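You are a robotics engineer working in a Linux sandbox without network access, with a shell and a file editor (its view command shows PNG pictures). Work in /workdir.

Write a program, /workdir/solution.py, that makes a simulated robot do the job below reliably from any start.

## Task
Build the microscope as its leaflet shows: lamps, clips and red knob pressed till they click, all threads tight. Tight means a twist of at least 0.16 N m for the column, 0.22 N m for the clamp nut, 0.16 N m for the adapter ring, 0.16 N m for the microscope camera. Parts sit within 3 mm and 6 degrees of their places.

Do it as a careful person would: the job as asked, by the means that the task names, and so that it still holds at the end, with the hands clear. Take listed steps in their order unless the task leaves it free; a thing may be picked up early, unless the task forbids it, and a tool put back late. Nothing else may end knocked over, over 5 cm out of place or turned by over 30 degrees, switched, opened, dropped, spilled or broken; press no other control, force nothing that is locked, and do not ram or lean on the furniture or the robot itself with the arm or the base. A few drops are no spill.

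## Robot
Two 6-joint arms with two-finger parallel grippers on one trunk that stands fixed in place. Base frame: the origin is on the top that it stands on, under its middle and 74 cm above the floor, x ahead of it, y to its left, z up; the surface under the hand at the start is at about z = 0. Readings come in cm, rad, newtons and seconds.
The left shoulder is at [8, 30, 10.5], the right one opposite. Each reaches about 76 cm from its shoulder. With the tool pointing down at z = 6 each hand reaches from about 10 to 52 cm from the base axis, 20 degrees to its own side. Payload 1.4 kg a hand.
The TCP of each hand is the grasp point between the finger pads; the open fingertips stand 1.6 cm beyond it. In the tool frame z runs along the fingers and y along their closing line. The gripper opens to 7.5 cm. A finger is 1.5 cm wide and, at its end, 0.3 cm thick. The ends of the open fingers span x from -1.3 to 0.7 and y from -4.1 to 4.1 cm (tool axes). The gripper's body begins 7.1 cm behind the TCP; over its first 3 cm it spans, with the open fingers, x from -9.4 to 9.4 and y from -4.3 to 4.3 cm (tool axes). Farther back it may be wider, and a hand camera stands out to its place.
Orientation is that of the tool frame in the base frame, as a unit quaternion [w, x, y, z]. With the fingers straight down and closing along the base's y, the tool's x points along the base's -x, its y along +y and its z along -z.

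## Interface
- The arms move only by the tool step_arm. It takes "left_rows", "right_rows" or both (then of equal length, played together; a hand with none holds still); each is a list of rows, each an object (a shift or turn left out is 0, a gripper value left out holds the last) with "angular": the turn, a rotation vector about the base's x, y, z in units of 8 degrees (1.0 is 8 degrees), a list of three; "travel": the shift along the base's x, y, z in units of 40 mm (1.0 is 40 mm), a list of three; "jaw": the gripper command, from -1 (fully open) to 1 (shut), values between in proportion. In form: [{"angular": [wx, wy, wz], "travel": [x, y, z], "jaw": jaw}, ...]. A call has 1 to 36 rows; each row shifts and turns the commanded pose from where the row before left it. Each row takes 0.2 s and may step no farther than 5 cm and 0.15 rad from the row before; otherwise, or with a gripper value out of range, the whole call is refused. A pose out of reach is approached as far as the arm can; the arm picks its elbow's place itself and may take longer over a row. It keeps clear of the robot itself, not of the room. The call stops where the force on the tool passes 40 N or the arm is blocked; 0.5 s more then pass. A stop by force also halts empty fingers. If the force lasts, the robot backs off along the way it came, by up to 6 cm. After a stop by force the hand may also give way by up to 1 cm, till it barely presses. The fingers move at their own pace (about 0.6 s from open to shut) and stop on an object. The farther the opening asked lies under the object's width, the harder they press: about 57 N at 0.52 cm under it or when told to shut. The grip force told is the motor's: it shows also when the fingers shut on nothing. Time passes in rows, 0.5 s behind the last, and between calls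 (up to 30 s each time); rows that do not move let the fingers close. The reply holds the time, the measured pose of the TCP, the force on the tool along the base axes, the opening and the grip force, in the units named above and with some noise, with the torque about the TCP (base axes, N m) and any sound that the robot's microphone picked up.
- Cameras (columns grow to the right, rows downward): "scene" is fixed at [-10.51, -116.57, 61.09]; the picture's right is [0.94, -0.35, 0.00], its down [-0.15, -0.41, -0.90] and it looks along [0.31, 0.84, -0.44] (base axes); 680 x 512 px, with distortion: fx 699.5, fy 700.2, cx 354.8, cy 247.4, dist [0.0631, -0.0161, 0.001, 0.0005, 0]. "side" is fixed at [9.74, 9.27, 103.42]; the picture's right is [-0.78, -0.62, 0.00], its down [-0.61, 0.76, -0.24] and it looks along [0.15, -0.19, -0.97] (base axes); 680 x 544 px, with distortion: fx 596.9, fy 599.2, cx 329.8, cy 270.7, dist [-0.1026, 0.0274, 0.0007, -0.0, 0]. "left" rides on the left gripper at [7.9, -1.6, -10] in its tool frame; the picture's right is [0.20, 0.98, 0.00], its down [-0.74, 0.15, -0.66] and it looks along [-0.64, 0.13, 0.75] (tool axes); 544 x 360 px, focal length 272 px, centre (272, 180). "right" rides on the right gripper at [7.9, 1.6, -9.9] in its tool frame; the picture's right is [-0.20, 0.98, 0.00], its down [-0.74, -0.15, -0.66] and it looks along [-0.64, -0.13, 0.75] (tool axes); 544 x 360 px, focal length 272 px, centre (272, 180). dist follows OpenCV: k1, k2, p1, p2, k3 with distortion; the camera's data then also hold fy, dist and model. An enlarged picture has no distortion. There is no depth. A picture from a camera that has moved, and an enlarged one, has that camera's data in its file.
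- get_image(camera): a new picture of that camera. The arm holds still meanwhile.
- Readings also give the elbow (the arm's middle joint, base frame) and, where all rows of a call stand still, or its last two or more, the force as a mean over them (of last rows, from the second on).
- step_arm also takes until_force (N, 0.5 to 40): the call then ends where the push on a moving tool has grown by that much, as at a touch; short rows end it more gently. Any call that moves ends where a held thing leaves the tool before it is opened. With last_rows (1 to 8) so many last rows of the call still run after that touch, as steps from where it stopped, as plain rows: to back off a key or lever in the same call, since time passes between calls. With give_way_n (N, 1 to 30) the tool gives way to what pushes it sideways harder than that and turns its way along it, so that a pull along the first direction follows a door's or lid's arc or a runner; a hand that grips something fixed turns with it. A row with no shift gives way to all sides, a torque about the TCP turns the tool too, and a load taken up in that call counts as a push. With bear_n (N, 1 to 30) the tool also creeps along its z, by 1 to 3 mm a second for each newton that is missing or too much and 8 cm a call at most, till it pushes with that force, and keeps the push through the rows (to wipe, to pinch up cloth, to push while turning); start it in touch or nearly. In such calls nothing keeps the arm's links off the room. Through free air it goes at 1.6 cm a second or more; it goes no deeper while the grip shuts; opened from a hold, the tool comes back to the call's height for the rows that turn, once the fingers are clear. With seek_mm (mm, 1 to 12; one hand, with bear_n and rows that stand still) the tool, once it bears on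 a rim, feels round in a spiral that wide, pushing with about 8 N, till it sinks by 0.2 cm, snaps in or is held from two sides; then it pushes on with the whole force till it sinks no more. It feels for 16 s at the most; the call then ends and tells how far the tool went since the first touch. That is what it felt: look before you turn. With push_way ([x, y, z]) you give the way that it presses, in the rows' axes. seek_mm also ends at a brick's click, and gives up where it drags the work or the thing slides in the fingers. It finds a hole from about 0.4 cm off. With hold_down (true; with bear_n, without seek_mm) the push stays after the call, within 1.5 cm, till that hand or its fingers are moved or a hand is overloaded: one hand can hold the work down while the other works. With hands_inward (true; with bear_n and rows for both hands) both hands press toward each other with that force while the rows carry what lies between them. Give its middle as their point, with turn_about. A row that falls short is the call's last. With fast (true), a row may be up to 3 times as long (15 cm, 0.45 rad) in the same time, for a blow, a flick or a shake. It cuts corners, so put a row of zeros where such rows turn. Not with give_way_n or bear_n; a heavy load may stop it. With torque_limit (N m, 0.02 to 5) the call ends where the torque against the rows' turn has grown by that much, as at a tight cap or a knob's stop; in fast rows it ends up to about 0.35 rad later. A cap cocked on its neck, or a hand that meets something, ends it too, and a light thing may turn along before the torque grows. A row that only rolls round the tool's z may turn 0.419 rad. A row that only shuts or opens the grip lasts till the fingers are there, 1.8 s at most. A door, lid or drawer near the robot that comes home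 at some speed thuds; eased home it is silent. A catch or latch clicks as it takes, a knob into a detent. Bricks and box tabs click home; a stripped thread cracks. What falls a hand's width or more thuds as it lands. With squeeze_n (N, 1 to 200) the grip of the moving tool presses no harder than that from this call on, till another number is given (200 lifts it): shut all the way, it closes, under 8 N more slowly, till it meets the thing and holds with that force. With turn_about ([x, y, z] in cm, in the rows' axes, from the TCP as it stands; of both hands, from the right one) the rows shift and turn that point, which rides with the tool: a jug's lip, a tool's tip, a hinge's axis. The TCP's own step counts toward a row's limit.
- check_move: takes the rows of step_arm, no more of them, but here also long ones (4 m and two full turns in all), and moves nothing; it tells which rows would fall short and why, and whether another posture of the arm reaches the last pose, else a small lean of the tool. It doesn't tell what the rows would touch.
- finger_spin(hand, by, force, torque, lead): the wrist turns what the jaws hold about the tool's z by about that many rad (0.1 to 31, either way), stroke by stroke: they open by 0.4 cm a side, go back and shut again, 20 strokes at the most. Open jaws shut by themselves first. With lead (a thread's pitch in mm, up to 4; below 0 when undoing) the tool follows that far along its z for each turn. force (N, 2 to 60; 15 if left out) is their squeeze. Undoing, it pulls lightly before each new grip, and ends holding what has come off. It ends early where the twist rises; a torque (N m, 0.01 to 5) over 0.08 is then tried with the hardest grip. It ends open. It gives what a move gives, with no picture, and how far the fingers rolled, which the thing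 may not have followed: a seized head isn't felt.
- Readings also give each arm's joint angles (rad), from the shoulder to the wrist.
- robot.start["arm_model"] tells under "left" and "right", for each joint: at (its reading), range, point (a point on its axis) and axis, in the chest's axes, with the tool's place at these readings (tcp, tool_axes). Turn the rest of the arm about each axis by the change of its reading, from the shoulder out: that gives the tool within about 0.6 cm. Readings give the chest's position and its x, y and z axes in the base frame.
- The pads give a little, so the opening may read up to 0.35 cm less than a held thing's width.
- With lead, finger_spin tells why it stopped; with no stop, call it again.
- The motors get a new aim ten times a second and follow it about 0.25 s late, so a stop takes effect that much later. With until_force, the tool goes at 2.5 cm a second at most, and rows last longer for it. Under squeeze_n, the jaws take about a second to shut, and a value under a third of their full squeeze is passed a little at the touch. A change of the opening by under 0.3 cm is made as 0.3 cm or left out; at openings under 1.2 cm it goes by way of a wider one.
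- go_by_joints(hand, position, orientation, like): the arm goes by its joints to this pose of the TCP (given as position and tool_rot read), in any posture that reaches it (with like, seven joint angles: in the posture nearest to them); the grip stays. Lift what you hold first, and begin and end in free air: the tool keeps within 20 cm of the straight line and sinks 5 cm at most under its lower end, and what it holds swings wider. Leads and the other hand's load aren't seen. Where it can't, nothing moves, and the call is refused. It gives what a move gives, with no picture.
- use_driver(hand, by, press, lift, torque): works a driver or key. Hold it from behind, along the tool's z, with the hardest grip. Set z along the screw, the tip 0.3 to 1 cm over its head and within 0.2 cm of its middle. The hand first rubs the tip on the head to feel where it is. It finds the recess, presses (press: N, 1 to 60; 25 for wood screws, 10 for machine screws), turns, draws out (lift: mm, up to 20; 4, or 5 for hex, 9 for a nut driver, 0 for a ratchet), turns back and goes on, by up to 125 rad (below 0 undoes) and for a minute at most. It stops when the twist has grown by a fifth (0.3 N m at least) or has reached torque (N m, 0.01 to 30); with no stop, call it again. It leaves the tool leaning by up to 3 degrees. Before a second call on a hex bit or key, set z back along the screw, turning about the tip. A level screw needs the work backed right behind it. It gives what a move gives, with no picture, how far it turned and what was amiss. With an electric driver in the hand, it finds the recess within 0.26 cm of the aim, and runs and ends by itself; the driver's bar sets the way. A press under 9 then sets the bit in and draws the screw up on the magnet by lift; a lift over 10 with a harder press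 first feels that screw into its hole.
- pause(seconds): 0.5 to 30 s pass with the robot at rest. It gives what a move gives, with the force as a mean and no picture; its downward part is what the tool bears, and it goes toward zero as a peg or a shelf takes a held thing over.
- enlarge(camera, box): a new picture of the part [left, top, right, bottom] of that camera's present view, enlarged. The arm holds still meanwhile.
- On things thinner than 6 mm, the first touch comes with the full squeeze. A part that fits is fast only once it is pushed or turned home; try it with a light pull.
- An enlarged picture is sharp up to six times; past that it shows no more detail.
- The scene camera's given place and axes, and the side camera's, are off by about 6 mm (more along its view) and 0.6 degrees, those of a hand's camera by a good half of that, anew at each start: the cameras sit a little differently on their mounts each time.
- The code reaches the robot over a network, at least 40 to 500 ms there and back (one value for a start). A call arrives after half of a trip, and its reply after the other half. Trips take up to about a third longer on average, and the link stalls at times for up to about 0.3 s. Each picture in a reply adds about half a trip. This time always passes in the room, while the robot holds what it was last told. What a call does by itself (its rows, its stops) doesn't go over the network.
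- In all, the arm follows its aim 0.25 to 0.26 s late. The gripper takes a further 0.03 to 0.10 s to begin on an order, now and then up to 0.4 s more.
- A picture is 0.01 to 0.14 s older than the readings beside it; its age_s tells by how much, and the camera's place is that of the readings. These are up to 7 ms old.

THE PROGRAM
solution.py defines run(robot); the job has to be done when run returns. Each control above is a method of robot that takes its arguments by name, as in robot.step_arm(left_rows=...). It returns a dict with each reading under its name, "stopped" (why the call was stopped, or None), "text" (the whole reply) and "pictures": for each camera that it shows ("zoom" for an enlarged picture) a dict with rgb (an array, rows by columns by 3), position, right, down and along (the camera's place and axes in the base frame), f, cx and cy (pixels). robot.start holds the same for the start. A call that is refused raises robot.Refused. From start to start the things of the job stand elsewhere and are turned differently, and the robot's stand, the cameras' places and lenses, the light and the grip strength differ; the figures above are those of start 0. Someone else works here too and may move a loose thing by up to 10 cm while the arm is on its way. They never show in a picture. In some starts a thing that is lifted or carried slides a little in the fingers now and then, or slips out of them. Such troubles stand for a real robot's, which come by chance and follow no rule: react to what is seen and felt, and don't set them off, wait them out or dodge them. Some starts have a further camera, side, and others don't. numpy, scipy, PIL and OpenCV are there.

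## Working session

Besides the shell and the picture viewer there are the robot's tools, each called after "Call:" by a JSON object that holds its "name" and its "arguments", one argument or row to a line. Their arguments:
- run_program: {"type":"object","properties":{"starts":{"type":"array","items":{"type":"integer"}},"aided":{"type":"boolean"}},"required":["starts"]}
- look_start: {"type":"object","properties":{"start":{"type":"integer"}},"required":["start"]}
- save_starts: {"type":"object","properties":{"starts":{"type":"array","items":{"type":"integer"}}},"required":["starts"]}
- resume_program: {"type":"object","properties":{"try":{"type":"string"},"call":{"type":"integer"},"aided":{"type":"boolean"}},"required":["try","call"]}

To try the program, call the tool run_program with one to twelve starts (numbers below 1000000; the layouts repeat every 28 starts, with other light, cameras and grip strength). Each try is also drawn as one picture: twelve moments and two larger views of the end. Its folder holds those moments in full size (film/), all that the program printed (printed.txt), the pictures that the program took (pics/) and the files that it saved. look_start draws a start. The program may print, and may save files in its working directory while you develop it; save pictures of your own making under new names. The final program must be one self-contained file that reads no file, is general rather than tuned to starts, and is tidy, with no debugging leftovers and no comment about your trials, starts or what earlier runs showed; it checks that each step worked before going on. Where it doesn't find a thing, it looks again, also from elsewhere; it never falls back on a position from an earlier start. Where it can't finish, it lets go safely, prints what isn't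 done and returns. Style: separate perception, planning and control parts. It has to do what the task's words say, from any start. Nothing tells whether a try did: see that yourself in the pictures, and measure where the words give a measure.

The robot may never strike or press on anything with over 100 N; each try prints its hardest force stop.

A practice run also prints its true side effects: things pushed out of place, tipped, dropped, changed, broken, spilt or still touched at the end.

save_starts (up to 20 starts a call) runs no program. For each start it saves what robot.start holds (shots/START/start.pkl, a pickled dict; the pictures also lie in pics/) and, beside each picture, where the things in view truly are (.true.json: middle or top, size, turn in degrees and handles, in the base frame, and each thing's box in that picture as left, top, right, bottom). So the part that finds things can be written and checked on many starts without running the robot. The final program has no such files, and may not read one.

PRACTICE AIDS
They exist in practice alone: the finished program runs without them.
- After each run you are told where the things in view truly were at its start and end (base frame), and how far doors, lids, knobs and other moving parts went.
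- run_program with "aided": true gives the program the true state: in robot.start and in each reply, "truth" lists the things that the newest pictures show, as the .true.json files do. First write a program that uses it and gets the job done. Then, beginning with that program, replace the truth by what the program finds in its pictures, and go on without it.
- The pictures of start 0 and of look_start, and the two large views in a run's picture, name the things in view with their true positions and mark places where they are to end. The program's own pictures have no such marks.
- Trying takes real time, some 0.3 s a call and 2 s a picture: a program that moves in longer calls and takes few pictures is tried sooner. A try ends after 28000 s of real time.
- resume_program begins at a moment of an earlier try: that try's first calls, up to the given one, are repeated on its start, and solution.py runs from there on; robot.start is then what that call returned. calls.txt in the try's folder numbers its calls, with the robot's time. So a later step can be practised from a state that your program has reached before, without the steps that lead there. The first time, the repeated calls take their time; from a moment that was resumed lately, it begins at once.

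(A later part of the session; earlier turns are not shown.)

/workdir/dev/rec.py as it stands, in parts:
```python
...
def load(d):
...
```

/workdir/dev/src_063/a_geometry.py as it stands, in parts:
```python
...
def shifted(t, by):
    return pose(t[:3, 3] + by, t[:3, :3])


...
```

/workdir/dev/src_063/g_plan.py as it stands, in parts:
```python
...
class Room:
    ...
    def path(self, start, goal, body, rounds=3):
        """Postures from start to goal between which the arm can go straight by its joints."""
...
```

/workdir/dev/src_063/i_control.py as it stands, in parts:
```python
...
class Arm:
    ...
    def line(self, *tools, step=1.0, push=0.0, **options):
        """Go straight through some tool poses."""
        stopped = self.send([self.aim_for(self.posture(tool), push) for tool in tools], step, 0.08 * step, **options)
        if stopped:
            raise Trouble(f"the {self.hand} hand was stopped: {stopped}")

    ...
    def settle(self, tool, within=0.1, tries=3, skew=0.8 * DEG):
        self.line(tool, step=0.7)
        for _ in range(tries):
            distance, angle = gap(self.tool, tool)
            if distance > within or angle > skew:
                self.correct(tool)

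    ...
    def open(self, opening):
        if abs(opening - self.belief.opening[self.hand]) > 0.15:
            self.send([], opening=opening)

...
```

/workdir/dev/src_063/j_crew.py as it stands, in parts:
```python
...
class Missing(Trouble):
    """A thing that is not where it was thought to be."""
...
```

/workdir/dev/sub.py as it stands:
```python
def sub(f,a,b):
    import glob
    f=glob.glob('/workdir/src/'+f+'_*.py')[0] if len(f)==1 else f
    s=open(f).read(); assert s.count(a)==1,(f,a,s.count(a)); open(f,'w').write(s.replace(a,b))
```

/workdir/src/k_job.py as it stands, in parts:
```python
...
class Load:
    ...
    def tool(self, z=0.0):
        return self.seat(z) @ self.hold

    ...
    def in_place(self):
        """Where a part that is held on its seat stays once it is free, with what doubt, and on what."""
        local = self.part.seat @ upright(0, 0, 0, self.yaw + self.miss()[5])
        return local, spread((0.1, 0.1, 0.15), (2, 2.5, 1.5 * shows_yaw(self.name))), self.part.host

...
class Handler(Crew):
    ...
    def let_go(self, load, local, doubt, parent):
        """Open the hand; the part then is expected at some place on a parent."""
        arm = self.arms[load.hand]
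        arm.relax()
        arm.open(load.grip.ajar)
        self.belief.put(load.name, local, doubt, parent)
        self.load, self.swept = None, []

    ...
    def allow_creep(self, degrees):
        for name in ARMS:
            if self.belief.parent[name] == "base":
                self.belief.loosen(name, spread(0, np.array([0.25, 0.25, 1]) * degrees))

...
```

View /workdir/runs/064_start135/film.png

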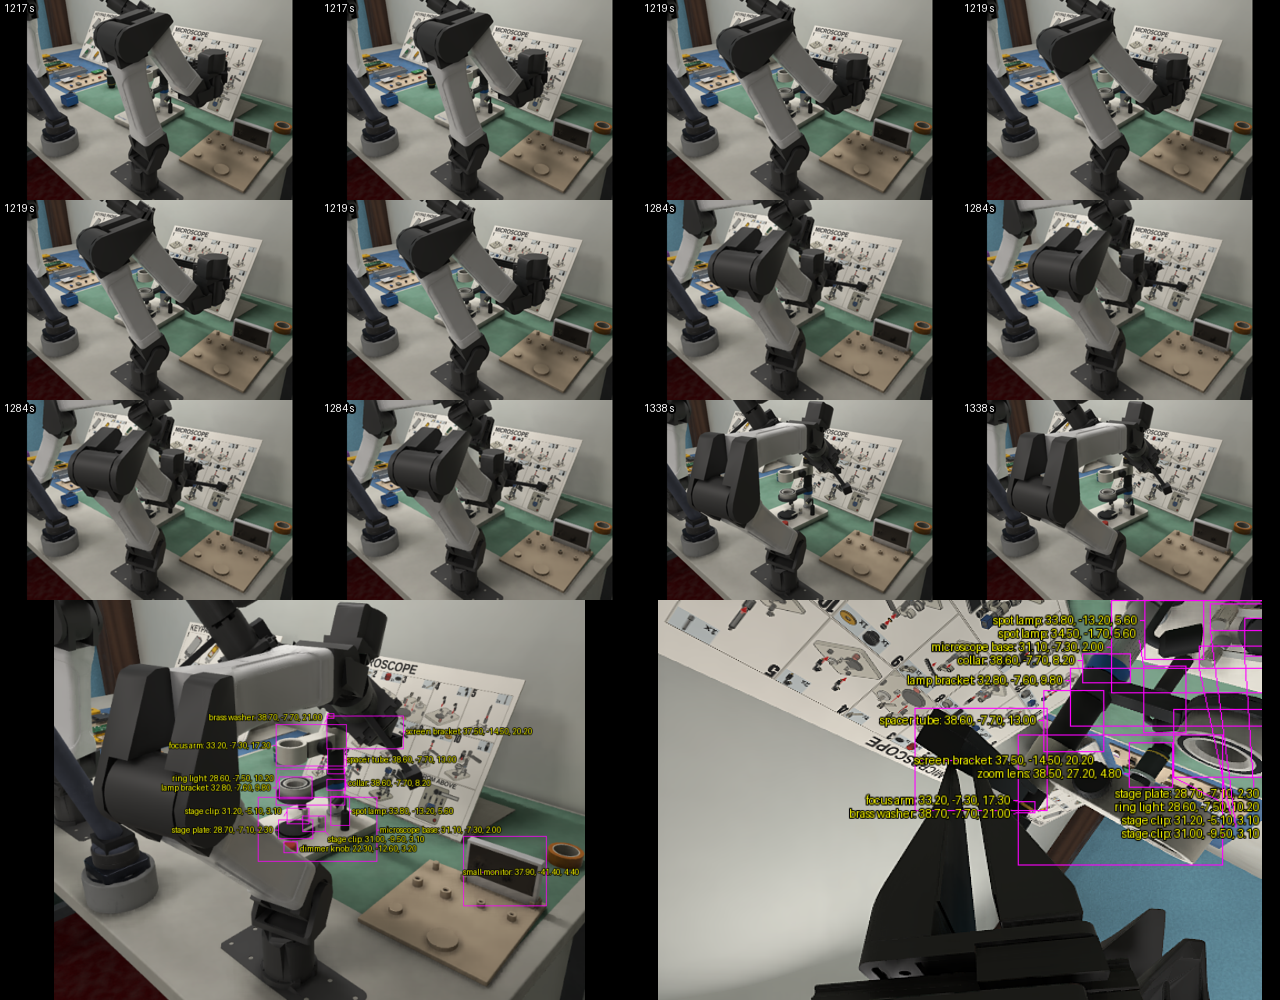

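```bash
cd /workdir && python - <<'EOF'
import sys; sys.path[:0]=['dev','src']
from rec import load
import numpy as np
for n,name,kw,r in load('runs/064_start135'):
    if 'right_position' in r and n+712>744: print(n+712,name,[k[:1] for k in kw if k.endswith('rows')],r['time'],r['right_position'],r['right_finger_gap'],r['right_finger_force'],r['right_ft_force'], [w.get('jaw') for w in kw.get('right_rows',[])][:3])
EOF
cat src/i_control.py
```

```text
745 step_arm ['l'] 1283.2 [37.28, -19.6, 22.63] 1.71 56.4 [-1.2, -0.2, 0.7] []
746 step_arm ['r'] 1284.2 [37.28, -19.58, 22.64] 1.71 57.4 [0.3, -1.1, -0.3] [None]
747 step_arm ['r'] 1285.4 [37.28, -19.59, 22.64] 2.7 0.1 [0.6, 0.2, -0.4] [0.29066666666666663]
748 step_arm ['r'] 1287.1 [34.31, -19.72, 22.93] 2.7 0.0 [-1.2, -0.4, 1.7] [None, None, None]
749 step_arm ['r'] 1288.2 [34.28, -19.72, 22.71] 1.68 50.0 [0.9, 0.5, 0.1] [0.7866666666666666]
750 step_arm ['r'] 1289.4 [34.9, -19.78, 22.6] 1.68 50.6 [-3.7, -1.6, 0.0] [None, None]
751 step_arm ['r'] 1290.3 [35.04, -19.79, 22.58] 1.68 49.8 [-2.9, -1.5, -0.2] [None]
752 step_arm ['l'] 1291.7 [35.02, -19.73, 22.56] 1.68 50.3 [-1.4, -0.8, 0.1] []
754 step_arm ['l'] 1294.9 [35.04, -19.78, 22.56] 1.68 50.1 [-1.2, -2.1, 0.8] []
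755 step_arm ['l'] 1296.7 [35.03, -19.77, 22.57] 1.68 49.6 [-0.6, 0.2, 0.1] []
756 step_arm ['l'] 1298.4 [35.04, -19.78, 22.56] 1.68 50.4 [-2.0, -1.7, 0.3] []
757 step_arm ['l'] 1300.2 [35.05, -19.76, 22.56] 1.68 50.0 [-1.6, -1.2, -0.2] []
758 step_arm ['l'] 1304.6 [35.06, -19.78, 22.57] 1.68 50.0 [-1.9, -0.8, -0.6] []
760 step_arm ['l'] 1307.8 [35.06, -19.77, 22.57] 1.68 49.8 [-1.5, -1.6, -0.1] []
761 step_arm ['l'] 1309.5 [35.06, -19.78, 22.58] 1.68 50.0 [-0.9, -2.2, 0.8] []
762 step_arm ['l'] 1311.3 [35.07, -19.78, 22.58] 1.68 50.1 [-1.5, -0.8, 0.8] []
763 step_arm ['l'] 1313.0 [35.07, -19.77, 22.58] 1.68 49.4 [-1.7, -0.6, 0.5] []
764 step_arm ['l'] 1317.3 [35.08, -19.79, 22.58] 1.68 49.6 [0.2, 0.4, -0.7] []
766 step_arm ['l'] 1320.5 [35.07, -19.77, 22.58] 1.68 50.0 [-0.2, -0.9, -0.2] []
767 step_arm ['l'] 1322.2 [35.07, -19.77, 22.59] 1.68 49.8 [-0.5, -1.2, 0.6] []
769 step_arm ['l'] 1325.3 [35.07, -19.76, 22.59] 1.68 49.6 [-0.2, -0.1, -0.7] []
770 step_arm ['l'] 1326.8 [35.08, -19.77, 22.59] 1.68 50.1 [-0.8, -0.6, 0.6] []
772 step_arm ['l'] 1329.1 [35.08, -19.77, 22.59] 1.68 50.5 [-1.3, -0.6, -0.6] []
773 step_arm ['r'] 1331.0 [31.12, -21.27, 22.66] 1.68 49.2 [6.5, 5.0, 3.6] [None, None, None]
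775 step_arm ['l'] 1333.8 [31.11, -21.27, 22.68] 1.68 49.0 [2.2, 4.5, 2.7] []
777 step_arm ['r'] 1338.0 [33.44, -21.57, 23.67] 0.81 0.5 [0.1, 1.3, 1.5] [None, None, None]
from h_grasp import *

# =====================================================================================
# Control: the arms' moves.  Poses are true ones and are turned into readings here.
# =====================================================================================

STIFFNESS = np.array([80.0, 80.0, 80.0, 10.0, 10.0, 10.0])
MOST_TRIM = np.array([0.9, 0.9, 1.3, 0.05, 0.05, 0.05])


def offset(a, b):
    """Shift and turn from pose b to pose a, along the base's axes."""
    return np.r_[a[:3, 3] - b[:3, 3], rotvec(a[:3, :3] @ b[:3, :3].T)]


def row(a, b):
    return {"travel": ((b[:3, 3] - a[:3, 3]) / 4).tolist(),
            "angular": (rotvec(b[:3, :3] @ a[:3, :3].T) / (8 * DEG)).tolist()}


def in_steps(poses, step, turn):
    """The poses, filled in so that each lies within a step and a turn of the one before."""
    fine = poses[:1]
    for a, b in zip(poses, poses[1:]):
        distance, angle = gap(a, b)
        count = int(max(distance / step, angle / min(turn, 0.145))) + 1
        fine += [blend(a, b, (i + 1) / count) for i in range(count)]
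    return fine


class Arm:
    """The joints are springs: aim is the pose that they pull toward, trim makes up for their friction."""

    def __init__(self, robot, belief, hand):
        self.robot, self.belief, self.hand, self.error = robot, belief, hand, belief.errors[hand]
        self.reply, self.clicks = None, 0
        self.read(robot.start)
        self.aim, self.trim, self.weight = self.reading, np.zeros(6), 0.0

    def read(self, reply):
        self.reply = reply
        self.clicks += bool(re.search(r"heard:.*(snap|click)", reply["text"]))
        for hand in SIDE:
            if hand + "_joint angles" in reply:
                self.belief.read_joints(hand, np.delete(reply[hand + "_joint angles"], 2))
                self.belief.opening[hand] = float(np.clip(reply[hand + "_finger_gap"], 0, OPEN))

    @property
    def joints(self):
        return self.error.true_joints()

    @property
    def tool(self):
        return self.belief.place(self.hand)

    @property
    def reading(self):
        return chain(self.hand, self.error.q)[0]

    @property
    def force(self):
        return np.array(self.reply.get(self.hand + "_mean force", self.reply[self.hand + "_ft_force"]))

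    def twist(self, about):
        """The torque (N m) that resists a clockwise turn about an upright axis through a point."""
        return self.reply[self.hand + "_ft_torque"][2] + np.cross(self.tool[:3, 3] - about, self.reply[self.hand + "_ft_force"])[2] / 100

    def aim_for(self, q, push=0.0):
        """The aim that brings the arm to a posture and has it push straight down there (N)."""
        q = self.error.read_joints(q) + (push - self.weight) * weight_torques(self.hand, q) / STIFFNESS
        aim = chain(self.hand, q)[0]
        trimmed = joints_for(self.hand, pose(aim[:3, 3] + self.trim[:3], rot(self.trim[3:]) @ aim[:3, :3]))
        return chain(self.hand, np.clip(q if trimmed is None else trimmed, JOINT_LOW + 0.005, JOINT_HIGH - 0.005))[0]

    def send(self, goals, step=4.8, turn=0.145, rest=0, opening=None, **options):
        """Set the fingers and lead the aim through some poses; tells why the arm was stopped, or None.

        If the fingers open while the arm is strained, the robot may end the call and aim where the hand is."""
        aims = in_steps([self.aim, *goals], step, turn)
        aims = aims[:opening is not None] + aims + aims[-1:] * rest
        for first in range(0, len(aims) - 1, 36):
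            some = aims[first:first + 37]
            rows = [row(a, b) for a, b in zip(some, some[1:])]
            if opening is not None and first == 0:
                rows[0] = {"jaw": float(1 - 2 * opening / OPEN)}
            try:
                self.read(self.robot.step_arm(**{self.hand + "_rows": rows}, **options))
            except self.robot.Refused as refusal:
                return f"the move was refused ({refusal})"
            self.aim = some[-1]
            if self.reply["stopped"]:
                self.aim, self.trim = self.reading, np.zeros(6)
                return self.reply["stopped"]
            short = re.search(r"out of reach.*?row (\d+): (.*?); short by ([\d.]+) cm and ([\d.]+) rad", self.reply["text"])
            if short and "from this posture" in short[2]:
                self.aim = self.reading
                return short[2] if opening is None else self.send(goals, step, turn, rest, **options)
            if short:
                last, asked = some[int(short[1]) - 1:int(short[1]) + 1]
                distance, angle = gap(last, asked)
                self.aim = blend(asked, last, min(1, (float(short[3]) + 20 * float(short[4])) / (distance + 20 * angle + 1e-6)))
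                if "at its end" in short[2]:
                    self.leave_limits()
                return short[2]
        return None

    def leave_limits(self):
        """An aim beyond a joint's end holds the arm fast, unless a single row turns the hand all the way back."""
        here, inside = self.reading, chain(self.hand, np.clip(self.error.q, JOINT_LOW + 0.1, JOINT_HIGH - 0.1))[0]
        self.aim = in_steps([here, pose(here[:3, 3], inside[:3, :3])], 1, 0.145)[1]
        with suppress(self.robot.Refused):
            self.read(self.robot.step_arm(**{self.hand + "_rows": [row(here, self.aim)]}))

    def follow(self, path, room, body):
        """Go along a path of postures, slowly where there is little room."""
        aims, pace, self.trim = [], 0.8, np.zeros(6)
        for a, b in zip(path, path[1:]):
            length, s = room.sweep(a, b, body), 0.0
            turn = sum(gap(*[chain(self.hand, a + t * (b - a))[0] for t in ts])[1] for ts in ((0, 0.5), (0.5, 1)))
            while s < 1:
                clear = room.clearance(a + s * (b - a), body, 4.0)
                pace = np.clip(min(pace + 1.0, 0.7 + 0.9 * clear, 1.0 + 0.6 * (1 - s) * length), 0.8, 4.0)
                s = min(1.0, s + min(pace / length, 0.12 / (turn + 1e-6)))
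                aims.append(self.aim_for(a + s * (b - a)))
        return self.send(aims)

    def go(self, goal, room, rounds=3):
        """Go to a posture by a free path.  Where an empty hand comes to rest tells where the robot truly aims."""
        body = room.body()
        stopped = self.follow(room.path(self.joints, goal, body, rounds), room, body)
        if stopped:
            raise (NoWay if "other arm" in stopped else Trouble)(f"the {self.hand} arm was stopped on its way: {stopped}")
        if not self.belief.held(self.hand):
            self.aim = blend(self.aim, self.reading, 0.5)

    def posture(self, tool):
        q = joints_for(self.hand, tool)
        if q is None:
            raise Trouble(f"out of the {self.hand} arm's reach")
        return q

    def line(self, *tools, step=1.0, push=0.0, **options):
        """Go straight through some tool poses."""
        stopped = self.send([self.aim_for(self.posture(tool), push) for tool in tools], step, 0.08 * step, **options)
        if stopped:
            raise Trouble(f"the {self.hand} hand was stopped: {stopped}")

    def correct(self, tool, gain=0.9):
        """Aim beyond a pose by as much as friction has kept the arm from it."""
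        self.trim = np.zeros(6)
        trim = offset(self.aim, self.aim_for(self.joints)) - (1 - gain) * offset(tool, self.tool)
        self.trim = np.clip(trim, -MOST_TRIM, MOST_TRIM)
        self.line(tool, step=0.7)

    def relax(self):
        """Stop pushing and bearing, and stay."""
        self.weight, self.trim = 0.0, np.zeros(6)
        self.send([self.aim_for(self.joints)], step=1.2)

    def wiggle(self, tool, radius, push):
        """Feel round in a widening spiral."""
        radii = np.arange(0.2, radius, 0.8 * radius ** 0.5 / 36)
        spiral = [r * np.array([np.cos(i), np.sin(i), 0]) for i, r in enumerate(radii)]
        self.line(*[shifted(tool, by) for by in spiral], tool, push=push, step=1.5, rest=1)

    def settle(self, tool, within=0.1, tries=3, skew=0.8 * DEG):
        self.line(tool, step=0.7)
        for _ in range(tries):
            distance, angle = gap(self.tool, tool)
            if distance > within or angle > skew:
                self.correct(tool)

    def approach(self, tool):
        """Settle at a pose, or at least near it."""
        with suppress(Trouble):
            self.settle(tool, 0.12)
        if gap(self.tool, tool)[0] > 0.7:
            raise Trouble(f"the {self.hand} hand doesn't get to its hold")

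    def bear(self, q, start, end):
        """Raise or lower the downward push that the arm makes in a posture."""
        pushes = np.linspace(start, end, 2 + int(abs(end - start) / 2.5))[1:]
        return self.send([self.aim_for(q, push) for push in pushes], rest=3)

    def rock(self, tool, about, angle, push):
        """Keep up a push while the hand leans round a point in a narrow cone."""
        cone = [turned(tool, angle * np.array([np.cos(a), np.sin(a), 0]), about) for a in np.arange(9) * np.pi / 4]
        postures = [joints_for(self.hand, leaning) for leaning in (*cone, tool)]
        return self.send([self.aim_for(q, push) for q in postures if q is not None], 0.5, 0.03, rest=2)

    def open(self, opening):
        if abs(opening - self.belief.opening[self.hand]) > 0.15:
            self.send([], opening=opening)

    def shut(self, force=200):
        self.send([], opening=0, squeeze_n=force)
        return self.belief.opening[self.hand]
```

```bash
cd /workdir && grep -n "screen bracket" src/c_kit.py src/h_grasp.py | cut -c1-220; grep -n "class Brace" -B3 -A30 src/h_grasp.py; grep -n "def steadied_turnings" -A32 src/h_grasp.py
```

```text
src/c_kit.py:13:ARMS, ARM_LENGTH = ("lamp bracket", "focus arm", "screen bracket"), 10.0
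src/c_kit.py:55:    "screen bracket": Shape(
src/c_kit.py:82:            "screen bracket": (-90, 36), "ring light": (0, 0), "lens": (0, 0), "camera": (0, 87), "collar": (0, 0),
src/h_grasp.py:143:    "screen bracket": on_shaft(19.27, [Grip(3.4, (0, 1.56), 0.25)]
src/h_grasp.py:149:    "nut": on_stud(21.17, [Grip(3.6, (0.8, 2.1), 0.5)], "thread", rest=0.75, thread=Thread(0.22, 40, "screen bracket")),
src/h_grasp.py:157:    "monitor": Part("loose", "screen bracket", (9.47, 0, 0.66), 1.1,
src/h_grasp.py:172:    "screen bracket": [Grip(1.76, (-1.15, 1.15), -0.5, (x, side * 0.88), 0, spare=True, tipped=side * 90)
src/h_grasp.py:541:    """Holds of the right hand on the screen bracket that leave the left one room at the focus arm."""
src/h_grasp.py:547:    return [(cost, t) for cost, t, q in postures("screen bracket", "right")[:40]
41-        return self.frame @ pose((*(self.at - middle[:2]), self.tip - pad[:, 2].min()), turn)
42-
43-
44:class Brace(Grip):
45-    """A spare grip from the side, which leaves the other hand room for turning something above."""
46-
47-    is_brace = True
48-
49-
50-class Pinch(Brace):
51-    """A brace on a narrow flange, with the fingers' straight edges."""
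52-
53-    leans, slack = np.array([83, 88]) * DEG, 2.4
54-
55-    def tool(self, heading, lean):
56-        turn = tool_turn(heading, lean)
57-        return pose(EZ * self.tip - turn @ (0.58, 0, 0.4), turn)
58-
59-
60-class Sidelong(Grip):
61-    """A grip at some height on a part that has toppled: the fingertips reach only a little past its axis."""
62-
63-    leans = np.r_[-139:-40:7, 41:140:7] * DEG
64-
65-    def __init__(self, width, height, cost=0.5, **options):
66-        super().__init__(width, None, height - 0.5, cost=cost, **options)
67-        self.past = np.clip(0.33 * width, 0.35, 1.0)
68-
69-    def tool(self, heading, lean):
70-        turn = tool_turn(heading, lean)
71-        pad = PAD @ turn.T
72-        beyond = pad @ unit(turn[:, 2] * (1, 1, 0))
73-        touching = pad[np.abs(beyond.max() - self.past - beyond) < 0.08]
74-        return self.frame @ pose((*self.at, self.tip + 0.5) - touching.mean(0), turn)
527:def steadied_turnings(belief, name, planner):
528-    """Ways to turn a part, each with a hold of the other hand on what would turn along."""
529-    held, found = PARTS[name].thread.drags, []
530-    holds, ways = planner(held).in_place(), turnings(belief, name)
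531-    for hand in SIDE:
532-        best = sorted([way for way in ways if way.hand == hand], key=lambda way: -way.grip.tip)[:4]
533-        for cost, taking in some_of([(cost, t) for cost, t in holds if t.hand != hand and t.grip.is_brace], 50):
534-            helper = joints_for(taking.hand, belief.place(held) @ taking.hold)
535-            parts = [way.beside(helper, taking.grip.ajar) for way in best]
536-            found += [(part.cost + 0.3 * cost, (part, taking)) for part in parts if part.length > 29 * DEG]
537-    return ranked(found)
538-
539-
540-def anchorings(belief, planner):
541-    """Holds of the right hand on the screen bracket that leave the left one room at the focus arm."""
542-    def postures(name, hand):
543-        return [(cost, t, joints_for(hand, belief.place(name) @ t.hold))
544-                for cost, t in planner(name).in_place() if t.hand == hand and t.grip.spare]
545-
546-    rings = postures("focus arm", "left")[:3]
547-    return [(cost, t) for cost, t, q in postures("screen bracket", "right")[:40]
548-            if any(arms_apart(belief, {"left": ring, "right": q}, dict(left=OPEN, right=t.grip.width)) > 3.5 for _, _, ring in rings)]
```

```bash
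cd /workdir && sed -n 1,200p src/c_kit.py | cut -c1-200 | sed -n 8,100p; sed -n 1,42p src/h_grasp.py; sed -n 76,200p src/h_grasp.py
```

```text
COLUMN_AT, STAGE_AT, KNOB_AT = (0.0, 7.5), (0.0, -2.5), (5.8, -8.5)
CLIPS_AT, LAMPS_AT = ((-2.2, 1.8), (2.2, 1.8)), ((-5.8, 4.2), (5.8, 4.2))
TRAY_LAMPS, TRAY_CLIPS = ((-7.25, 2.25), (-2.5, 2.25)), ((2.5, 3.25), (7.0, 3.25))
TRAY_WASHER, TRAY_PLATE, TRAY_MONITOR, TRAY_COLUMN = (-6.2, -5.4), (2.0, -7.0), (3.0, 8.4), (-7.15, 8.1)
FLOORS = {"tray": (9.5, 10, 0.6), "base": (8, 11, 2.0)}
ARMS, ARM_LENGTH = ("lamp bracket", "focus arm", "screen bracket"), 10.0

SHAPES = {
    "base": Shape(
        slab((-8, 8), (-11, 11), (0.48, 2.0), 1.49, WHITE, 0.18),
        tube(3.05, 3.57, (2.0, 2.3), SLATE, STAGE_AT, 0.14),
        rod(1.7, (2.0, 2.58), STEEL, COLUMN_AT, 0.05), rod(0.48, (2.58, 4.05), STEEL, COLUMN_AT, 0.1),
        rod(0.8, (2.0, 2.28), STEEL, KNOB_AT), rod(0.3, (2.28, 3.32), STEEL, KNOB_AT, 0.12),
        *[tube(0.32, 0.8, (2.0, 3.19), BLACK, at, 0.12) for at in LAMPS_AT],
        *[tube(0.22, 0.6, (2.0, 2.87), STEEL, at, 0.1) for at in CLIPS_AT]),
    "tray": Shape(
        slab((-9.5, 9.5), (-10, 10), (0, 0.6), 0.3, WOOD),
        *[tube(0.35, 0.8, (0.6, 1.9), WOOD, at) for at in TRAY_LAMPS],
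        *[tube(0.25, 0.59, (0.6, 1.6), WOOD, at) for at in TRAY_CLIPS],
        rod(1.05, (0.6, 1.5), WOOD, TRAY_WASHER), rod(2.1, (0.6, 1.5), WOOD, TRAY_PLATE)),
    "knob": Shape(Lathe([(0, 1.1), (0.33, 1.1), (0.33, 0.15), (0.48, 0), (1.11, 0), (1.11, 1.53), (0.97, 1.67), (0, 1.67)],
                        RED, paint={0: SOOT, 1: SOOT})),
    "plate": Shape(rod(2.99, (0, 0.56), BLACK)),
    "clip": Shape(
        rod(0.58, (0, 1.24), STEEL, bevel=0.1), rod(0.2, (-0.7, 0), STEEL),
        Hull([(x, y, z + dz) for x in (-0.36, 0.36) for y, z in ((-0.4, 0.17), (-4.19, -0.12)) for dz in (-0.01, 0)],
             STEEL), vague=(0, 10, 0)),
    "lamp": Shape(
        rod(0.74, (0, 2.4), BLACK, bevel=0.14), rod(0.3, (-1.0, 0), BRASS), rod(0.26, (2.4, 4.61), BLACK),
        wire((0, 0, 4.61), (0, -0.3, 5.02), 0.26, BLACK), wire((0, -0.3, 5.02), (0, -1.0, 5.31), 0.26, BLACK),
        Lathe([(0, 0), (0.45, 0), (0.74, 0.29), (0.74, 1.98), (0.6, 1.98), (0, 1.98)], BLACK, (0, -1.0, 5.31),
              rot(EX * 120 * DEG), paint={4: WHITE})),
    "column": Shape(Lathe([(0, 0), (1.41, 0), (1.41, 4.97), (1.0, 4.97), (1.0, 17.98), (0.7, 18.28), (0.38, 18.28),
                           (0.38, 19.86), (0.3, 19.98), (0, 19.98)], STEEL)),
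    "collar": Shape(tube(1.05, 1.78, (0, 1.18), BLUE)),
    "lamp bracket": Shape(
        tube(1.04, 1.7, (0, 1.96), SLATE), box((-1.0, 1.0), (-6.8, -1.4), (0, 1.12), SLATE),
        Lathe([(2.28, 0), (3.3, 0), (3.3, 0.95), (3.0, 0.95), (2.86, 0.78), (2.86, 0.28), (2.28, 0.28), (2.28, 0)],
              SLATE, (0, -ARM_LENGTH, 0))),
    "spacer": Shape(tube(1.04, 1.5, (0, 4.47), BLACK)),
    "ring light": Shape(Lathe([(1.5, 0), (2.8, 0), (2.8, 2.19), (2.5, 2.19), (2.1, 2.19), (1.8, 2.19), (1.5, 1.88),
                               (1.5, 0)], WHITE, paint={3: BLACK})),
    "focus arm": Shape(
        tube(1.04, 1.8, (0, 3.96), WHITE), box((-1.48, 1.48), (-7.75, -1.55), (0, 2.93), WHITE),
        tube(1.94, 2.6, (0, 2.96), WHITE, (0, -ARM_LENGTH), 0.17),
        *[Lathe([(0, 1.48), (1.31, 1.48), (1.31, 2.65), (1.16, 2.8), (0, 2.8)], BLACK, (0, -4.5, 1.48),
                rot(EY * s * np.pi / 2)) for s in (-1, 1)]),
    "screen bracket": Shape(
        tube(1.04, 1.7, (0, 1.56), BLACK), box((1.3, 15.43), (-1.15, 1.15), (0, 0.66), BLACK),
        *[box((3.5, 15.43), y, (0.66, 1.76), BLACK) for y in ((-1.15, -0.74), (0.74, 1.15))],
        *[box(x, (-1.15, 1.15), (0.66, 1.76), BLACK) for x in ((3.5, 3.92), (15.02, 15.43))]),
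    "washer": Shape(tube(0.45, 1.5, (0, 0.28), BRASS)),
    "nut": Shape(Lathe([(0, 0), (1.19, 0), (1.19, 0.8), (1.8, 0.8), (1.8, 2.08), (1.6, 2.28), (0, 2.28)], BLACK)),
    "lens": Shape(Lathe([(0, 0), (1.5, 0), (1.5, 1.0), (1.9, 1.42), (1.9, 1.86), (1.9, 2.08), (1.9, 5.97), (2.2, 5.97),
                         (2.2, 6.48), (1.71, 6.48), (1.71, 8.89), (1.21, 8.89), (1.21, 9.34), (1.09, 9.46),
                         (0.9, 9.46), (0, 9.46)], BLACK,
                        paint={4: BRASS, 6: STEEL, 7: STEEL, 8: STEEL, 11: STEEL, 12: STEEL, 13: STEEL})),
    "adapter": Shape(Lathe([(0, 0.62), (1.22, 0.62), (1.22, 0.11), (1.33, 0), (1.78, 0), (1.78, 1.78), (1.2, 1.78),
                            (1.2, 2.23), (1.09, 2.35), (0.88, 2.35), (0, 2.35)], PEWTER, paint={0: STEEL, 3: STEEL, 9: SOOT})),
    "camera": Shape(
        rod(1.69, (0, 0.79), BLACK), pebble(2.39, (0.79, 4.19), 0.3, BLUE),
        *[box((-1.87, 1.87), (y - 0.1, y + 0.1), (4.15, 4.21), BLACK) for y in 0.6 * np.arange(-2.5, 3)]),
    "monitor": Shape(box((-5.45, 5.45), (-0.7, 0.7), (0, 7.15), STEEL),
                     box((-4.98, 4.98), (-0.72, -0.7), (1.75, 6.75), BLACK)),
}


# How the parts on the tray stand on it, and how the others lie on the table: yaw and its range either way.
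ON_TRAY = {
    "plate": upright(*TRAY_PLATE, 1.5), "washer": upright(*TRAY_WASHER, 1.5), "column": upright(*TRAY_COLUMN, 0.6),
    "monitor": upright(*TRAY_MONITOR, 0.8),
    **{f"lamp {i + 1}": upright(*at, 1.9) for i, at in enumerate(TRAY_LAMPS)},
    **{f"clip {i + 1}": upright(*at, 1.6) for i, at in enumerate(TRAY_CLIPS)}}
ON_TABLE = {"base": (-90, 24), "tray": (-90, 24), "focus arm": (-90, 30), "lamp bracket": (-90, 30),
            "screen bracket": (-90, 36), "ring light": (0, 0), "lens": (0, 0), "camera": (0, 87), "collar": (0, 0),
            "knob": (0, 0), "spacer": (0, 0), "nut": (0, 0), "adapter": (0, 0)}


def kind(name):
    return name.rstrip(" 12")


def shape_of(name):
    return SHAPES[kind(name)]


@lru_cache(32)
def is_round(name):
    return all(isinstance(s, Lathe) and np.allclose(s.frame, np.eye(4)) for s in shape_of(name).solids)


def height_of(name):
    return shape_of(name).skin(1.0)[:, 2].max()
from g_plan import *

# =====================================================================================
# Planning, part 2: where each part belongs, and how to hold it on its way there.
# =====================================================================================

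PAD = np.array([(x, 0, z) for x in np.arange(-2.5, 0.6, 0.1) for z in np.arange(-0.8, 1.45, 0.1)
                if x > -0.57 - 0.86 * (1.44 - z)])
LEANS = np.arange(-84, 91, 7) * DEG


class Grip:
    """Two opposite faces of a part: their distance, the heights they span, and the fingertips' height.

    Flat faces are met with the hand heading along them; round ones (along is None) from any side.
    A spare grip serves to move the part about or to steady it, but not to put it home.  All is told in a frame that
    is the part's own one turned by some angle about x."""

    leans, slack, is_brace = LEANS, 1.3, False

    def __init__(self, width, span, tip, at=(0, 0), along=None, leeway=0, cost=0.0, spare=False, tipped=0):
        self.width, self.span, self.tip, self.at, self.cost, self.spare = width, span, tip, at, cost, spare
        self.along, self.frame = along, pose(turn=rot(EX * tipped * DEG))
        self.middle = apply(self.frame, (*at, tip + 0.5))
        self.opening, self.ajar = min(width + self.slack, OPEN), min(width + 0.9, OPEN)
        self.round_about = self.opening if along is None else OPEN
        self.headings = DEG * (np.arange(0, 360, 12) if along is None else
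                               np.add.outer((along, along + 180), np.arange(-leeway, leeway + 1, 12)).ravel())

    def attitudes(self, attempt):
        """Headings and leans to try; those of each further attempt lie between the ones before."""
        sideways, over = wrap(attempt * np.array([0.382, 0.586]), 1)
        return product(self.headings + sideways * 12 * DEG * (len(self.headings) > 2), self.leans + over * 5 * DEG)

    def tool(self, heading, lean):
        """The tool's pose in the part's frame."""
        turn = tool_turn(heading, lean)
        pad = PAD @ turn.T
        height = pad[:, 2] - pad[:, 2].min() + self.tip
        middle = pad[(height >= self.span[0]) & (height <= self.span[1])].mean(0)
        return self.frame @ pose((*(self.at - middle[:2]), self.tip - pad[:, 2].min()), turn)


class Upturned(Sidelong):
    """A spare grip that takes a part which lies upside down, and lays it on its side."""

    leans = np.array([-135, -133, 135, 137, 139, 141]) * DEG

    def __init__(self, width, height, **options):
        super().__init__(width, height, spare=True, **options)
        self.past = 0.5 * self.past + 0.1


class Thread:
    """The twist (N m) that makes it tight, a squeeze (N) that slips well above that, and what turns along with it.

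    The pitch is given where the hand's camera can't see the part go down."""

    def __init__(self, tight, squeeze, drags=None, pitch=0.0):
        self.tight, self.squeeze, self.drags, self.pitch = tight, squeeze, drags, pitch


class Part:
    """joint tells how the part is joined to its host, and seat is its pose on that.

    Heights over the seat: depth is where it first meets the host, and rest where it stops before it is pressed or
    screwed; from slide it may go the rest of the way by itself.  The first lead of its way down is a loose fit.
    lift is how far it has to rise out of its holder, and play how far its yaw may be off (None: any yaw will do).
    sag is how it tilts (degrees about x and y) as long as it isn't clamped, and snap the push (N) that should make it click."""

    def __init__(self, joint, host, seat, depth, grips, rest=0.0, slide=0.0, lead=0.0, lift=0.0, play=None, weight=0.0,
                 sag=(0, 0), thread=None, snap=28):
        self.thread, self.snap, self.is_poised = thread, snap, slide >= depth
        self.joint, self.host, self.seat, self.depth, self.grips = joint, host, upright(*seat), depth, grips
        self.rest, self.slide, self.lead, self.lift, self.weight = rest, slide, lead, lift, weight
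        self.any_yaw, self.play = play is None, np.inf if play is None else play * DEG
        self.sag = pose(EZ * 2.6 * np.hypot(*sag) * DEG, rot(np.r_[sag, 0] * DEG))


def on_stud(z, grips, joint="loose", **options):
    return Part(joint, "base", (*COLUMN_AT, z), 22.56 - z, grips, **options)


def on_shaft(z, grips, **options):
    return on_stud(z, grips, lead=1.7, **options)


def far_ring(width, height, tip):
    return Grip(width, (0, height), tip, (0, -ARM_LENGTH), cost=0.5, spare=True)


PARTS = {
    "knob": Part("click", "base", (*KNOB_AT, 2.28), 1.04, [Grip(2.22, (0, 1.55), 0.4)], rest=0.24),
    "plate": Part("loose", "base", (*STAGE_AT, 2.0), 0.5,
                  [Grip(5.98, (0, 0.56), z, cost=cost) for z, cost in ((-0.1, 0), (0.25, 2), (0.42, 4))], slide=0.5, lift=0.3),
    **{f"clip {i + 1}": Part("click", "base", (*at, 2.87), 0.7, [Grip(1.14, (0.2, 1.15), 0.42, along=90, leeway=48)],
                             rest=0.1, lift=0.7, play=3, snap=15) for i, at in enumerate(CLIPS_AT)},
    **{f"lamp {i + 1}": Part("click", "base", (*at, 3.19), 1.0, [Grip(1.5, (0, 2.3), 0.95)], rest=0.2, lift=1.0, play=3)
       for i, at in enumerate(LAMPS_AT)},
    "column": Part("thread", "base", (*COLUMN_AT, 2.58), 1.47,
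                   [Grip(2.0, (5, 18), z, cost=0.01 * z) for z in (7, 10, 13, 15.5)], rest=0.6, lift=2.0, weight=3.5,
                   thread=Thread(0.16, 50, pitch=0.15)),
    "collar": on_shaft(7.57, [Grip(3.56, (0, 1.18), 0.25)], slide=11),
    "lamp bracket": on_shaft(8.77, [Grip(3.4, (0, 1.96), 0.25), far_ring(6.6, 0.95, 0.25)], slide=10, play=0.8,
                             sag=(1.3, 0)),
    "spacer": on_shaft(10.77, [Grip(3.0, (0, 4.47), z) for z in (1.2, 2.6)], slide=8),
    "ring light": Part("loose", "lamp bracket", (0, -ARM_LENGTH, 0.28), 0.67, [Grip(5.6, (0, 2.19), 0.95)]),
    "focus arm": on_shaft(15.27, [Grip(3.6, (0, 3.96), z) for z in (0.8, 2.0)] + [far_ring(5.2, 2.96, 0.8)],
                          slide=3, play=0.8, weight=2.0, sag=(1.2, 0)),
    "screen bracket": on_shaft(19.27, [Grip(3.4, (0, 1.56), 0.25)]
                               + [Grip(2.3, (0, 1.76), 0.25, (x, 0), 0, spare=True) for x in (7, 9.5, 12)]
                               + [Brace(1.76, (-1.15, 1.15), -1.1, (x, 0.88), 0, spare=True, tipped=90) for x in (11, 13.5)],
                               play=0.8, sag=(0, 6.5)),
    "washer": on_stud(20.87, [Grip(3.0, (0, 0.28), -0.3), Grip(3.0, (0, 0.28), 0.01, cost=2)], slide=0.9, lift=0.5,
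                      sag=(0, 6.5)),
    "nut": on_stud(21.17, [Grip(3.6, (0.8, 2.1), 0.5)], "thread", rest=0.75, thread=Thread(0.22, 40, "screen bracket")),
    "lens": Part("loose", "focus arm", (0, -ARM_LENGTH, -3.01), 5.97,
                 [Grip(3.42, (6.5, 8.89), 6.75), Pinch(4.4, (5.97, 6.48), 6.2, spare=True)], weight=2.0),
    "adapter": Part("thread", "lens", (0, 0, 8.89), 0.57, [Grip(3.6, (0, 1.78), 0.25), Grip(3.6, (0, 1.78), 0.8, cost=0.6)],
                    rest=0.25, thread=Thread(0.16, 20)),
    "camera": Part("thread", "adapter", (0, 0, 1.78), 0.57,
                   [Grip(4.8, (1.05, 3.95), z, along=a) for a in (0, 90) for z in (1.2, 2.0, 2.8)], rest=0.25,
                   thread=Thread(0.16, 22, "lens")),
    "monitor": Part("loose", "screen bracket", (9.47, 0, 0.66), 1.1,
                    [Grip(1.4, (0, 7.15), z, (x, 0), 0, cost=0.05 * abs(x))
                     for x in (-4.3, -2, 2, 4.3) for z in (2.5, 3.5, 4.5, 5.4)], lift=1.5, play=3, weight=1.5),
}

# Further grips, for parts that have toppled.
TOPPLED = {
    "knob": [Sidelong(2.22, 1.0), Upturned(2.22, 0.2)],
    "clip": [Sidelong(1.14, 0.85), Sidelong(1.14, 1.1, 0.8),
             *[Sidelong(0.1, z, 2.0, along=0, spare=True, tipped=90) for z in (2.2, 3.2)]],
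    "lamp": [Sidelong(1.5, 1.5), Sidelong(0.52, 3.5, 1.0), Sidelong(1.48, -0.7, 1.0, at=(0, 5.1), tipped=120)],
    "column": [Sidelong(2.0, z, 0.05 * z) for z in (6.5, 9, 12)],
    "collar": [Sidelong(3.56, 0.7)],
    "spacer": [Sidelong(3.0, z) for z in (2.0, 3.3)],
    "ring light": [Sidelong(5.6, 1.5), Upturned(5.6, 0.6)],
    "screen bracket": [Grip(1.76, (-1.15, 1.15), -0.5, (x, side * 0.88), 0, spare=True, tipped=side * 90)
                       for x in (7, 10, 13) for side in (-1, 1)],
    "nut": [Sidelong(3.6, 1.5), Upturned(3.6, 0.8)],
    "lens": [Sidelong(3.42, 7.6), Sidelong(3.8, 3.8, spare=True)],
    "adapter": [Sidelong(3.6, 0.9), Upturned(3.6, 0.45)],
    "camera": [grip for a in (0, 90) for grip in (Sidelong(4.8, 2.5, along=a), Upturned(4.8, 1.8, along=a))],
    "monitor": [Grip(7.15, (-0.7, 0.7), -0.35, (x, side * 3.575), 0, spare=True, tipped=side * 90)
                for x in (-3.5, 0, 3.5) for side in (-1, 1)]}


def seat_of(belief, name, z=0.0, yaw=0.0):
    return belief.place(PARTS[name].host) @ PARTS[name].seat @ upright(0, 0, z, yaw)


def least_clearance(room, tools, body, limit=1.0):
    """The least clearance over some tool poses; -1 if one is out of reach."""
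    postures = [room.reach(tool) for tool in tools]
    if any(q is None for q in postures):
        return -1.0
    least = limit
    for q in postures:
        least = min(least, room.clearance(q, body, limit))
        if least < 0:
            break
    return least


def way_out(room, tool, body, length=4.5):
    """The pose at the end of the freest straight way out from a tool pose, or None."""
```

```bash
cd /workdir && python - <<'EOF'
import sys; sys.path.insert(0,'dev')
from sub import sub
sub('k','''        """Let go of the screen bracket, and only bar its way with the fingertips."""''','''        """Let go of the screen bracket, which sags a little, and only bar its way with the fingertips."""''')
sub('k','''        touching = shifted(load.tool(-0.1), depth * out)
        self.let_go(load, *load.in_place())
        self.busy.add(load.hand)
        arm.line(shifted(touching, 0.8 * out), step=0.7)
        arm.open(0.8)
        arm.settle(touching, 0.06)
''','''        touching = shifted(load.tool(-0.1), depth * out)
        self.let_go(load, *load.in_place())
        self.busy.add(load.hand)
        arm.line(shifted(load.tool(-0.4), 0.2 * out), shifted(touching, 0.8 * out - 0.3 * EZ), step=0.7, opening=load.grip.width + 2.4)
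        arm.open(0.8)
        if self.belief.opening[load.hand] > 1.2:
            arm.open(load.grip.width + 2.4)
            self.allow_creep(8)
            raise Missing(load.name)
        arm.settle(touching, 0.06)
''')
EOF
grep -n "def bar" -A18 src/k_job.py
```

```text
379:    def bar(self):
380-        """Let go of the screen bracket, which sags a little, and only bar its way with the fingertips."""
381-        load, self.steadied = self.steadied, None
382-        arm, out = self.arms[load.hand], (load.seat() @ load.grip.frame)[:3, 2]
383-        depth = load.grip.span[1] - apply(inv(load.grip.frame) @ load.hold, hand_body(load.hand, 0.8).points)[:, 2].min()
384-        touching = shifted(load.tool(-0.1), depth * out)
385-        self.let_go(load, *load.in_place())
386-        self.busy.add(load.hand)
387-        arm.line(shifted(load.tool(-0.4), 0.2 * out), shifted(touching, 0.8 * out - 0.3 * EZ), step=0.7, opening=load.grip.width + 2.4)
388-        arm.open(0.8)
389-        if self.belief.opening[load.hand] > 1.2:
390-            arm.open(load.grip.width + 2.4)
391-            self.allow_creep(8)
392-            raise Missing(load.name)
393-        arm.settle(touching, 0.06)
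394-        log("barred", untwist(inv(touching) @ arm.tool) * SHOW, depth)
395-
396-    def set_down_in_place(self, load):
397-        self.open_up(load, *load.in_place())
```

Call:
{"name": "resume_program", "arguments": {
  "try": "059_start135",
  "call": 712,
  "aided": true
}}

```text
start 135: the program ran to its end; ended at 1603 s after 268 calls; force stops 0; side effects: none; picture: runs/065_start135/film.png
truly, at the start (base frame, cm): microscope base middle [31.1, -6.2, 2.0], turned -87.0 degrees; stage plate middle [22.4, -41.4, 1.8], turned -86.0 degrees; collar middle [16.8, 17.1, 0.6], turned -122.0 degrees; lamp bracket middle [29.7, 7.7, 1.0], turned -90.0 degrees; ring light middle [41.7, -22.3, 1.1], turned -114.0 degrees; spacer tube middle [30.1, 16.6, 2.3], turned -64.0 degrees; focus arm middle [23.2, -20.4, 2.0], turned -100.0 degrees; screen bracket middle [43.6, 14.3, 0.9], turned -90.0 degrees; brass washer middle [23.5, -33.2, 1.7], turned -86.0 degrees; zoom lens middle [38.5, 27.2, 4.8], turned -96.0 degrees; small monitor middle [37.9, -41.4, 4.4], turned -86.0 degrees; stage clip middle [30.8, -41.4, 1.9], turned -86.0 degrees; spot lamp middle [29.7, -31.7, 4.4], turned -86.0 degrees; stage clip middle [31.1, -45.9, 1.9], turned -86.0 degrees; spot lamp middle [30.1, -36.4, 4.4], turned -86.0 degrees; dimmer knob middle [35.2, 16.0, 0.9], turned -92.0 degrees
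truly, at the end (base frame, cm): microscope base middle [31.1, -6.1, 2.0], turned -87.0 degrees; stage plate middle [28.6, -6.3, 2.3], turned 57.0 degrees; collar middle [38.6, -5.7, 8.2], turned 151.0 degrees; lamp bracket middle [32.8, -6.0, 9.8], turned -87.0 degrees; ring light middle [28.6, -6.2, 10.2], turned -119.0 degrees; spacer tube middle [38.6, -5.7, 13.0], turned -128.0 degrees; focus arm middle [33.2, -6.1, 17.3], turned -87.0 degrees; screen bracket middle [39.0, -12.6, 20.1], turned -87.0 degrees; brass washer middle [38.6, -5.8, 21.0], turned -5.0 degrees; zoom lens middle [38.5, 27.2, 4.8], turned -96.0 degrees; small monitor middle [37.9, -41.4, 4.4], turned -86.0 degrees; stage clip middle [31.0, -4.0, 3.1], turned -87.0 degrees; spot lamp middle [33.8, -0.2, 5.6], turned -86.0 degrees; stage clip middle [31.2, -8.3, 3.1], turned -87.0 degrees; spot lamp middle [34.5, -11.7, 5.6], turned -88.0 degrees; dimmer knob middle [23.0, -12.4, 3.2], turned 168.0 degrees
```

```bash
cd /workdir && cat runs/065_start135/log.txt | grep -v "   fit" | sed 's/stage plate[^|]*|//; s/ring light[^|]*|//; s/zoom lens.*//; s/microscope //' | cut -c1-250
```

```text
714 SNAP start base -87.0 z2.0 t0 |  collar 151.0 z8.2 t0 | lamp bracket -87.0 z9.8 t0 |  focus arm -84.0 z17.3 t0 | screen bracket -87.0 z20.2 t0 | brass washer -2.0 z21.0 t0 | 
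716 TAKE screen bracket right 28.00 180.00 -1.10 (13.5, 0.88)
723 at grasp [ 0.01  0.01 -0.03 -0.35  0.41  0.22]
724 width 1.68 1.76
726 remeasured right 1 [-0.07  0.01 -0.    0.09 -0.03 -0.02]
729 remeasured left [-0.02 -0.01 -0.02 -0.19 -0.13 -0.04]
731 squaring [-0.01 -0.   -0.02 -0.25 -0.12 -0.06]
731 TURN nut left 56.00 114.00 0.50
738 turn 28.50 0.37 [ 0.5 -3.   3.3] 0.00 -0.02 3.48
741 turn 25.00 0.57 [-1.4 -4.7  0.3] 0.00 -0.02 3.48
744 turn -100.00 -0.03 [-0.9  0.4  1.1] 0.00 -0.03 3.48
747 turn -100.00 0.02 [ 0.5 -1.7  3. ] 0.00 -0.04 3.48
755 barred [ 0.06  0.1   0.05 -0.24  0.01  0.13] 2.35
758 turn 28.50 0.07 [ 1.3 -1.4  2. ] 0.00 -0.00 3.48
759 turn 28.50 0.03 [ 1.  -1.1  2.4] 0.00 -0.00 3.48
760 turn 28.50 0.04 [-1.6 -1.   0. ] 0.00 -0.00 3.48
761 turn 28.50 0.04 [-0.4 -1.   0.8] 0.00 -0.00 3.48
764 turn 28.50 0.15 [-1.7  1.2 -0.6] 0.00 -0.04 3.48
765 turn 28.50 0.11 [ 1.  -1.8  3.1] 0.00 -0.04 3.48
766 turn 28.50 0.08 [-0.8 -1.6  0.6] 0.00 -0.04 3.48
767 turn 28.50 0.36 [-5.9 -0.2  0.1] 0.00 -0.04 3.48
770 turn 25.00 0.21 [-1.1 -1.2  0.6] 0.00 -0.07 3.48
773 turn 28.50 0.25 [ 0.2 -0.9  2.6] 0.00 -0.06 3.48
776 turn 25.00 0.24 [-2.5 -1.4 -0.5] 0.00 -0.06 3.48
779 turn 28.50 0.32 [ 1.  -1.6  2.8] 0.00 -0.06 3.48
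782 turn 25.00 0.94 [-0.8 -5.  -0.3] 0.00 -0.06 3.48
787 SNAP clamped base -87.0 z2.0 t0 |  collar 150.0 z8.2 t0 | lamp bracket -89.0 z9.8 t0 |  spacer tube -130.0 z13.0 t0 | focus arm -88.0 z17.3 t0 | screen bracket -86.0 z20.1 t0 | brass washer -4.0 z21.0 t0 | 
787 SAVED clamped wall 354 cpu 17
791 ARMS [-1.99 -0.89  0.87] [0.21 0.19 0.59]
795 ARMS [-1.96 -0.94  1.3 ] [0.15 0.14 0.26]
795 SWING focus arm 2.06
798 TAKE focus arm left 21.00 60.00 0.80 (0, -10.0)
804 at grasp [-0.06 -0.07  0.06 -0.12  0.1  -0.09]
805 width 5.13 5.20
807 remeasured left 1 [-0.02  0.03 -0.01  0.06  0.16 -2.89]
810 remeasured right [-0.    0.01  0.05  0.14  0.13 -2.87]
812 squaring [-0.01 -0.01  0.01  0.01  0.24 -2.93]
820 squaring [-0.01 -0.02 -0.    0.09  0.1   0.08]
824 SNAP swung base -87.0 z2.0 t0 |  collar 152.0 z8.2 t0 | lamp bracket -86.0 z9.8 t0 |  spacer tube -127.0 z13.0 t0 | focus arm -85.0 z17.2 t0 | screen bracket -83.0 z20.1 t0 | brass washer -1.0 z21.0 t0 | 
824 SAVED swung wall 468 cpu 29
828 ARMS [0.59 1.99 3.68] [0.19 0.18 0.42]
832 ARMS [0.64 2.   4.09] [0.13 0.13 0.25]
834 TAKE screen bracket right 63.00 180.00 -1.10 (13.5, 0.88)
839 at grasp [ 0.08 -0.02 -0.07 -0.23  0.01  0.15]
840 width 1.71 1.76
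842 remeasured right 1 [-0.1  -0.02 -0.06 -0.24  1.17  4.06]
845 remeasured left [-0.03  0.08 -0.12 -3.33 -0.17  3.59]
847 squaring [-0.02 -0.03 -0.06 -3.85  0.11  3.91]
855 squaring [-0.   -0.03 -0.08 -3.95  0.13 -0.05]
858 ARMS [-2.37 -1.78] [0.2  0.21]
858 SWING focus arm 0.00
860 TAKE focus arm left 49.00 96.00 0.80 (0, -10.0)
865 at grasp [ 0.01  0.1   0.02 -0.45 -0.33  0.56]
866 width 5.10 5.20
868 remeasured left 1 [ 0.01 -0.06  0.04  0.03  0.08 -1.6 ]
870 remeasured right [ 0.   -0.01  0.03  0.08  0.28 -1.64]
872 squaring [ 0.   -0.01  0.02 -0.01  0.27 -1.66]
880 squaring [-0.01 -0.03  0.01 -0.01  0.38 -1.05]
884 squaring [-0.   -0.02  0.02  0.01  0.38 -0.87]
888 squaring [ 0.01 -0.02  0.02 -0.01  0.36 -0.75]
896 squaring [-0.02 -0.03 -0.05 -1.88  0.08  0.26]
898 squaring [-0.   -0.01  0.01 -0.08  0.56 -0.71]
902 squaring [ 0.01 -0.01  0.02 -0.04  0.35 -0.61]
906 squaring [ 0.01 -0.02  0.02 -0.08  0.48 -0.54]
910 squaring [ 0.01  0.01  0.02 -0.09  0.33 -0.48]
918 ARMS [-1.38 -0.22] [0.19 0.21]
918 SWING lamp bracket 0.00
920 TAKE lamp bracket left 77.00 84.00 0.25 (0, -10.0)
928 at grasp [ 0.14  0.03  0.05  0.01  0.26 -0.03]
929 width 6.48 6.60
931 remeasured left 1 [ 0.    0.03 -0.02 -0.28 -0.13 -1.28]
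933 remeasured right [-0.   -0.02 -0.01 -0.27 -0.11 -1.19]
935 squaring [-0.01 -0.02 -0.01 -0.25 -0.09 -1.13]
942 squaring [-0.01 -0.02 -0.01 -0.16 -0.01  0.13]
944 squaring [ 0.03 -0.04  0.01 -1.41  0.52  0.25]
946 squaring [-0.01 -0.02 -0.01 -0.16 -0.04  0.12]
956 ARMS [ 0.2   0.43 -0.38] [0.18 0.16 0.57]
960 ARMS [0.1  0.28 0.33] [0.13 0.12 0.25]
960 TURN nut right 42.00 114.00 0.50
969 turn 28.50 0.28 [1.9 1.1 2. ] 0.00 -0.05 3.42
972 turn 25.00 0.46 [ 2.1 -2.   0.5] 0.00 -0.04 3.45
979 ARMS [-0.32 -0.04  0.12] [0.2  0.21 0.28]
980 SNAP secured base -87.0 z2.0 t0 |  collar 151.0 z8.2 t0 | lamp bracket -87.0 z9.8 t0 |  spacer tube -128.0 z13.0 t0 | focus arm -87.0 z17.3 t0 | screen bracket -87.0 z20.1 t0 | brass washer -5.0 z21.0 t0 | 
980 SAVED secured wall 1025 cpu 76
```

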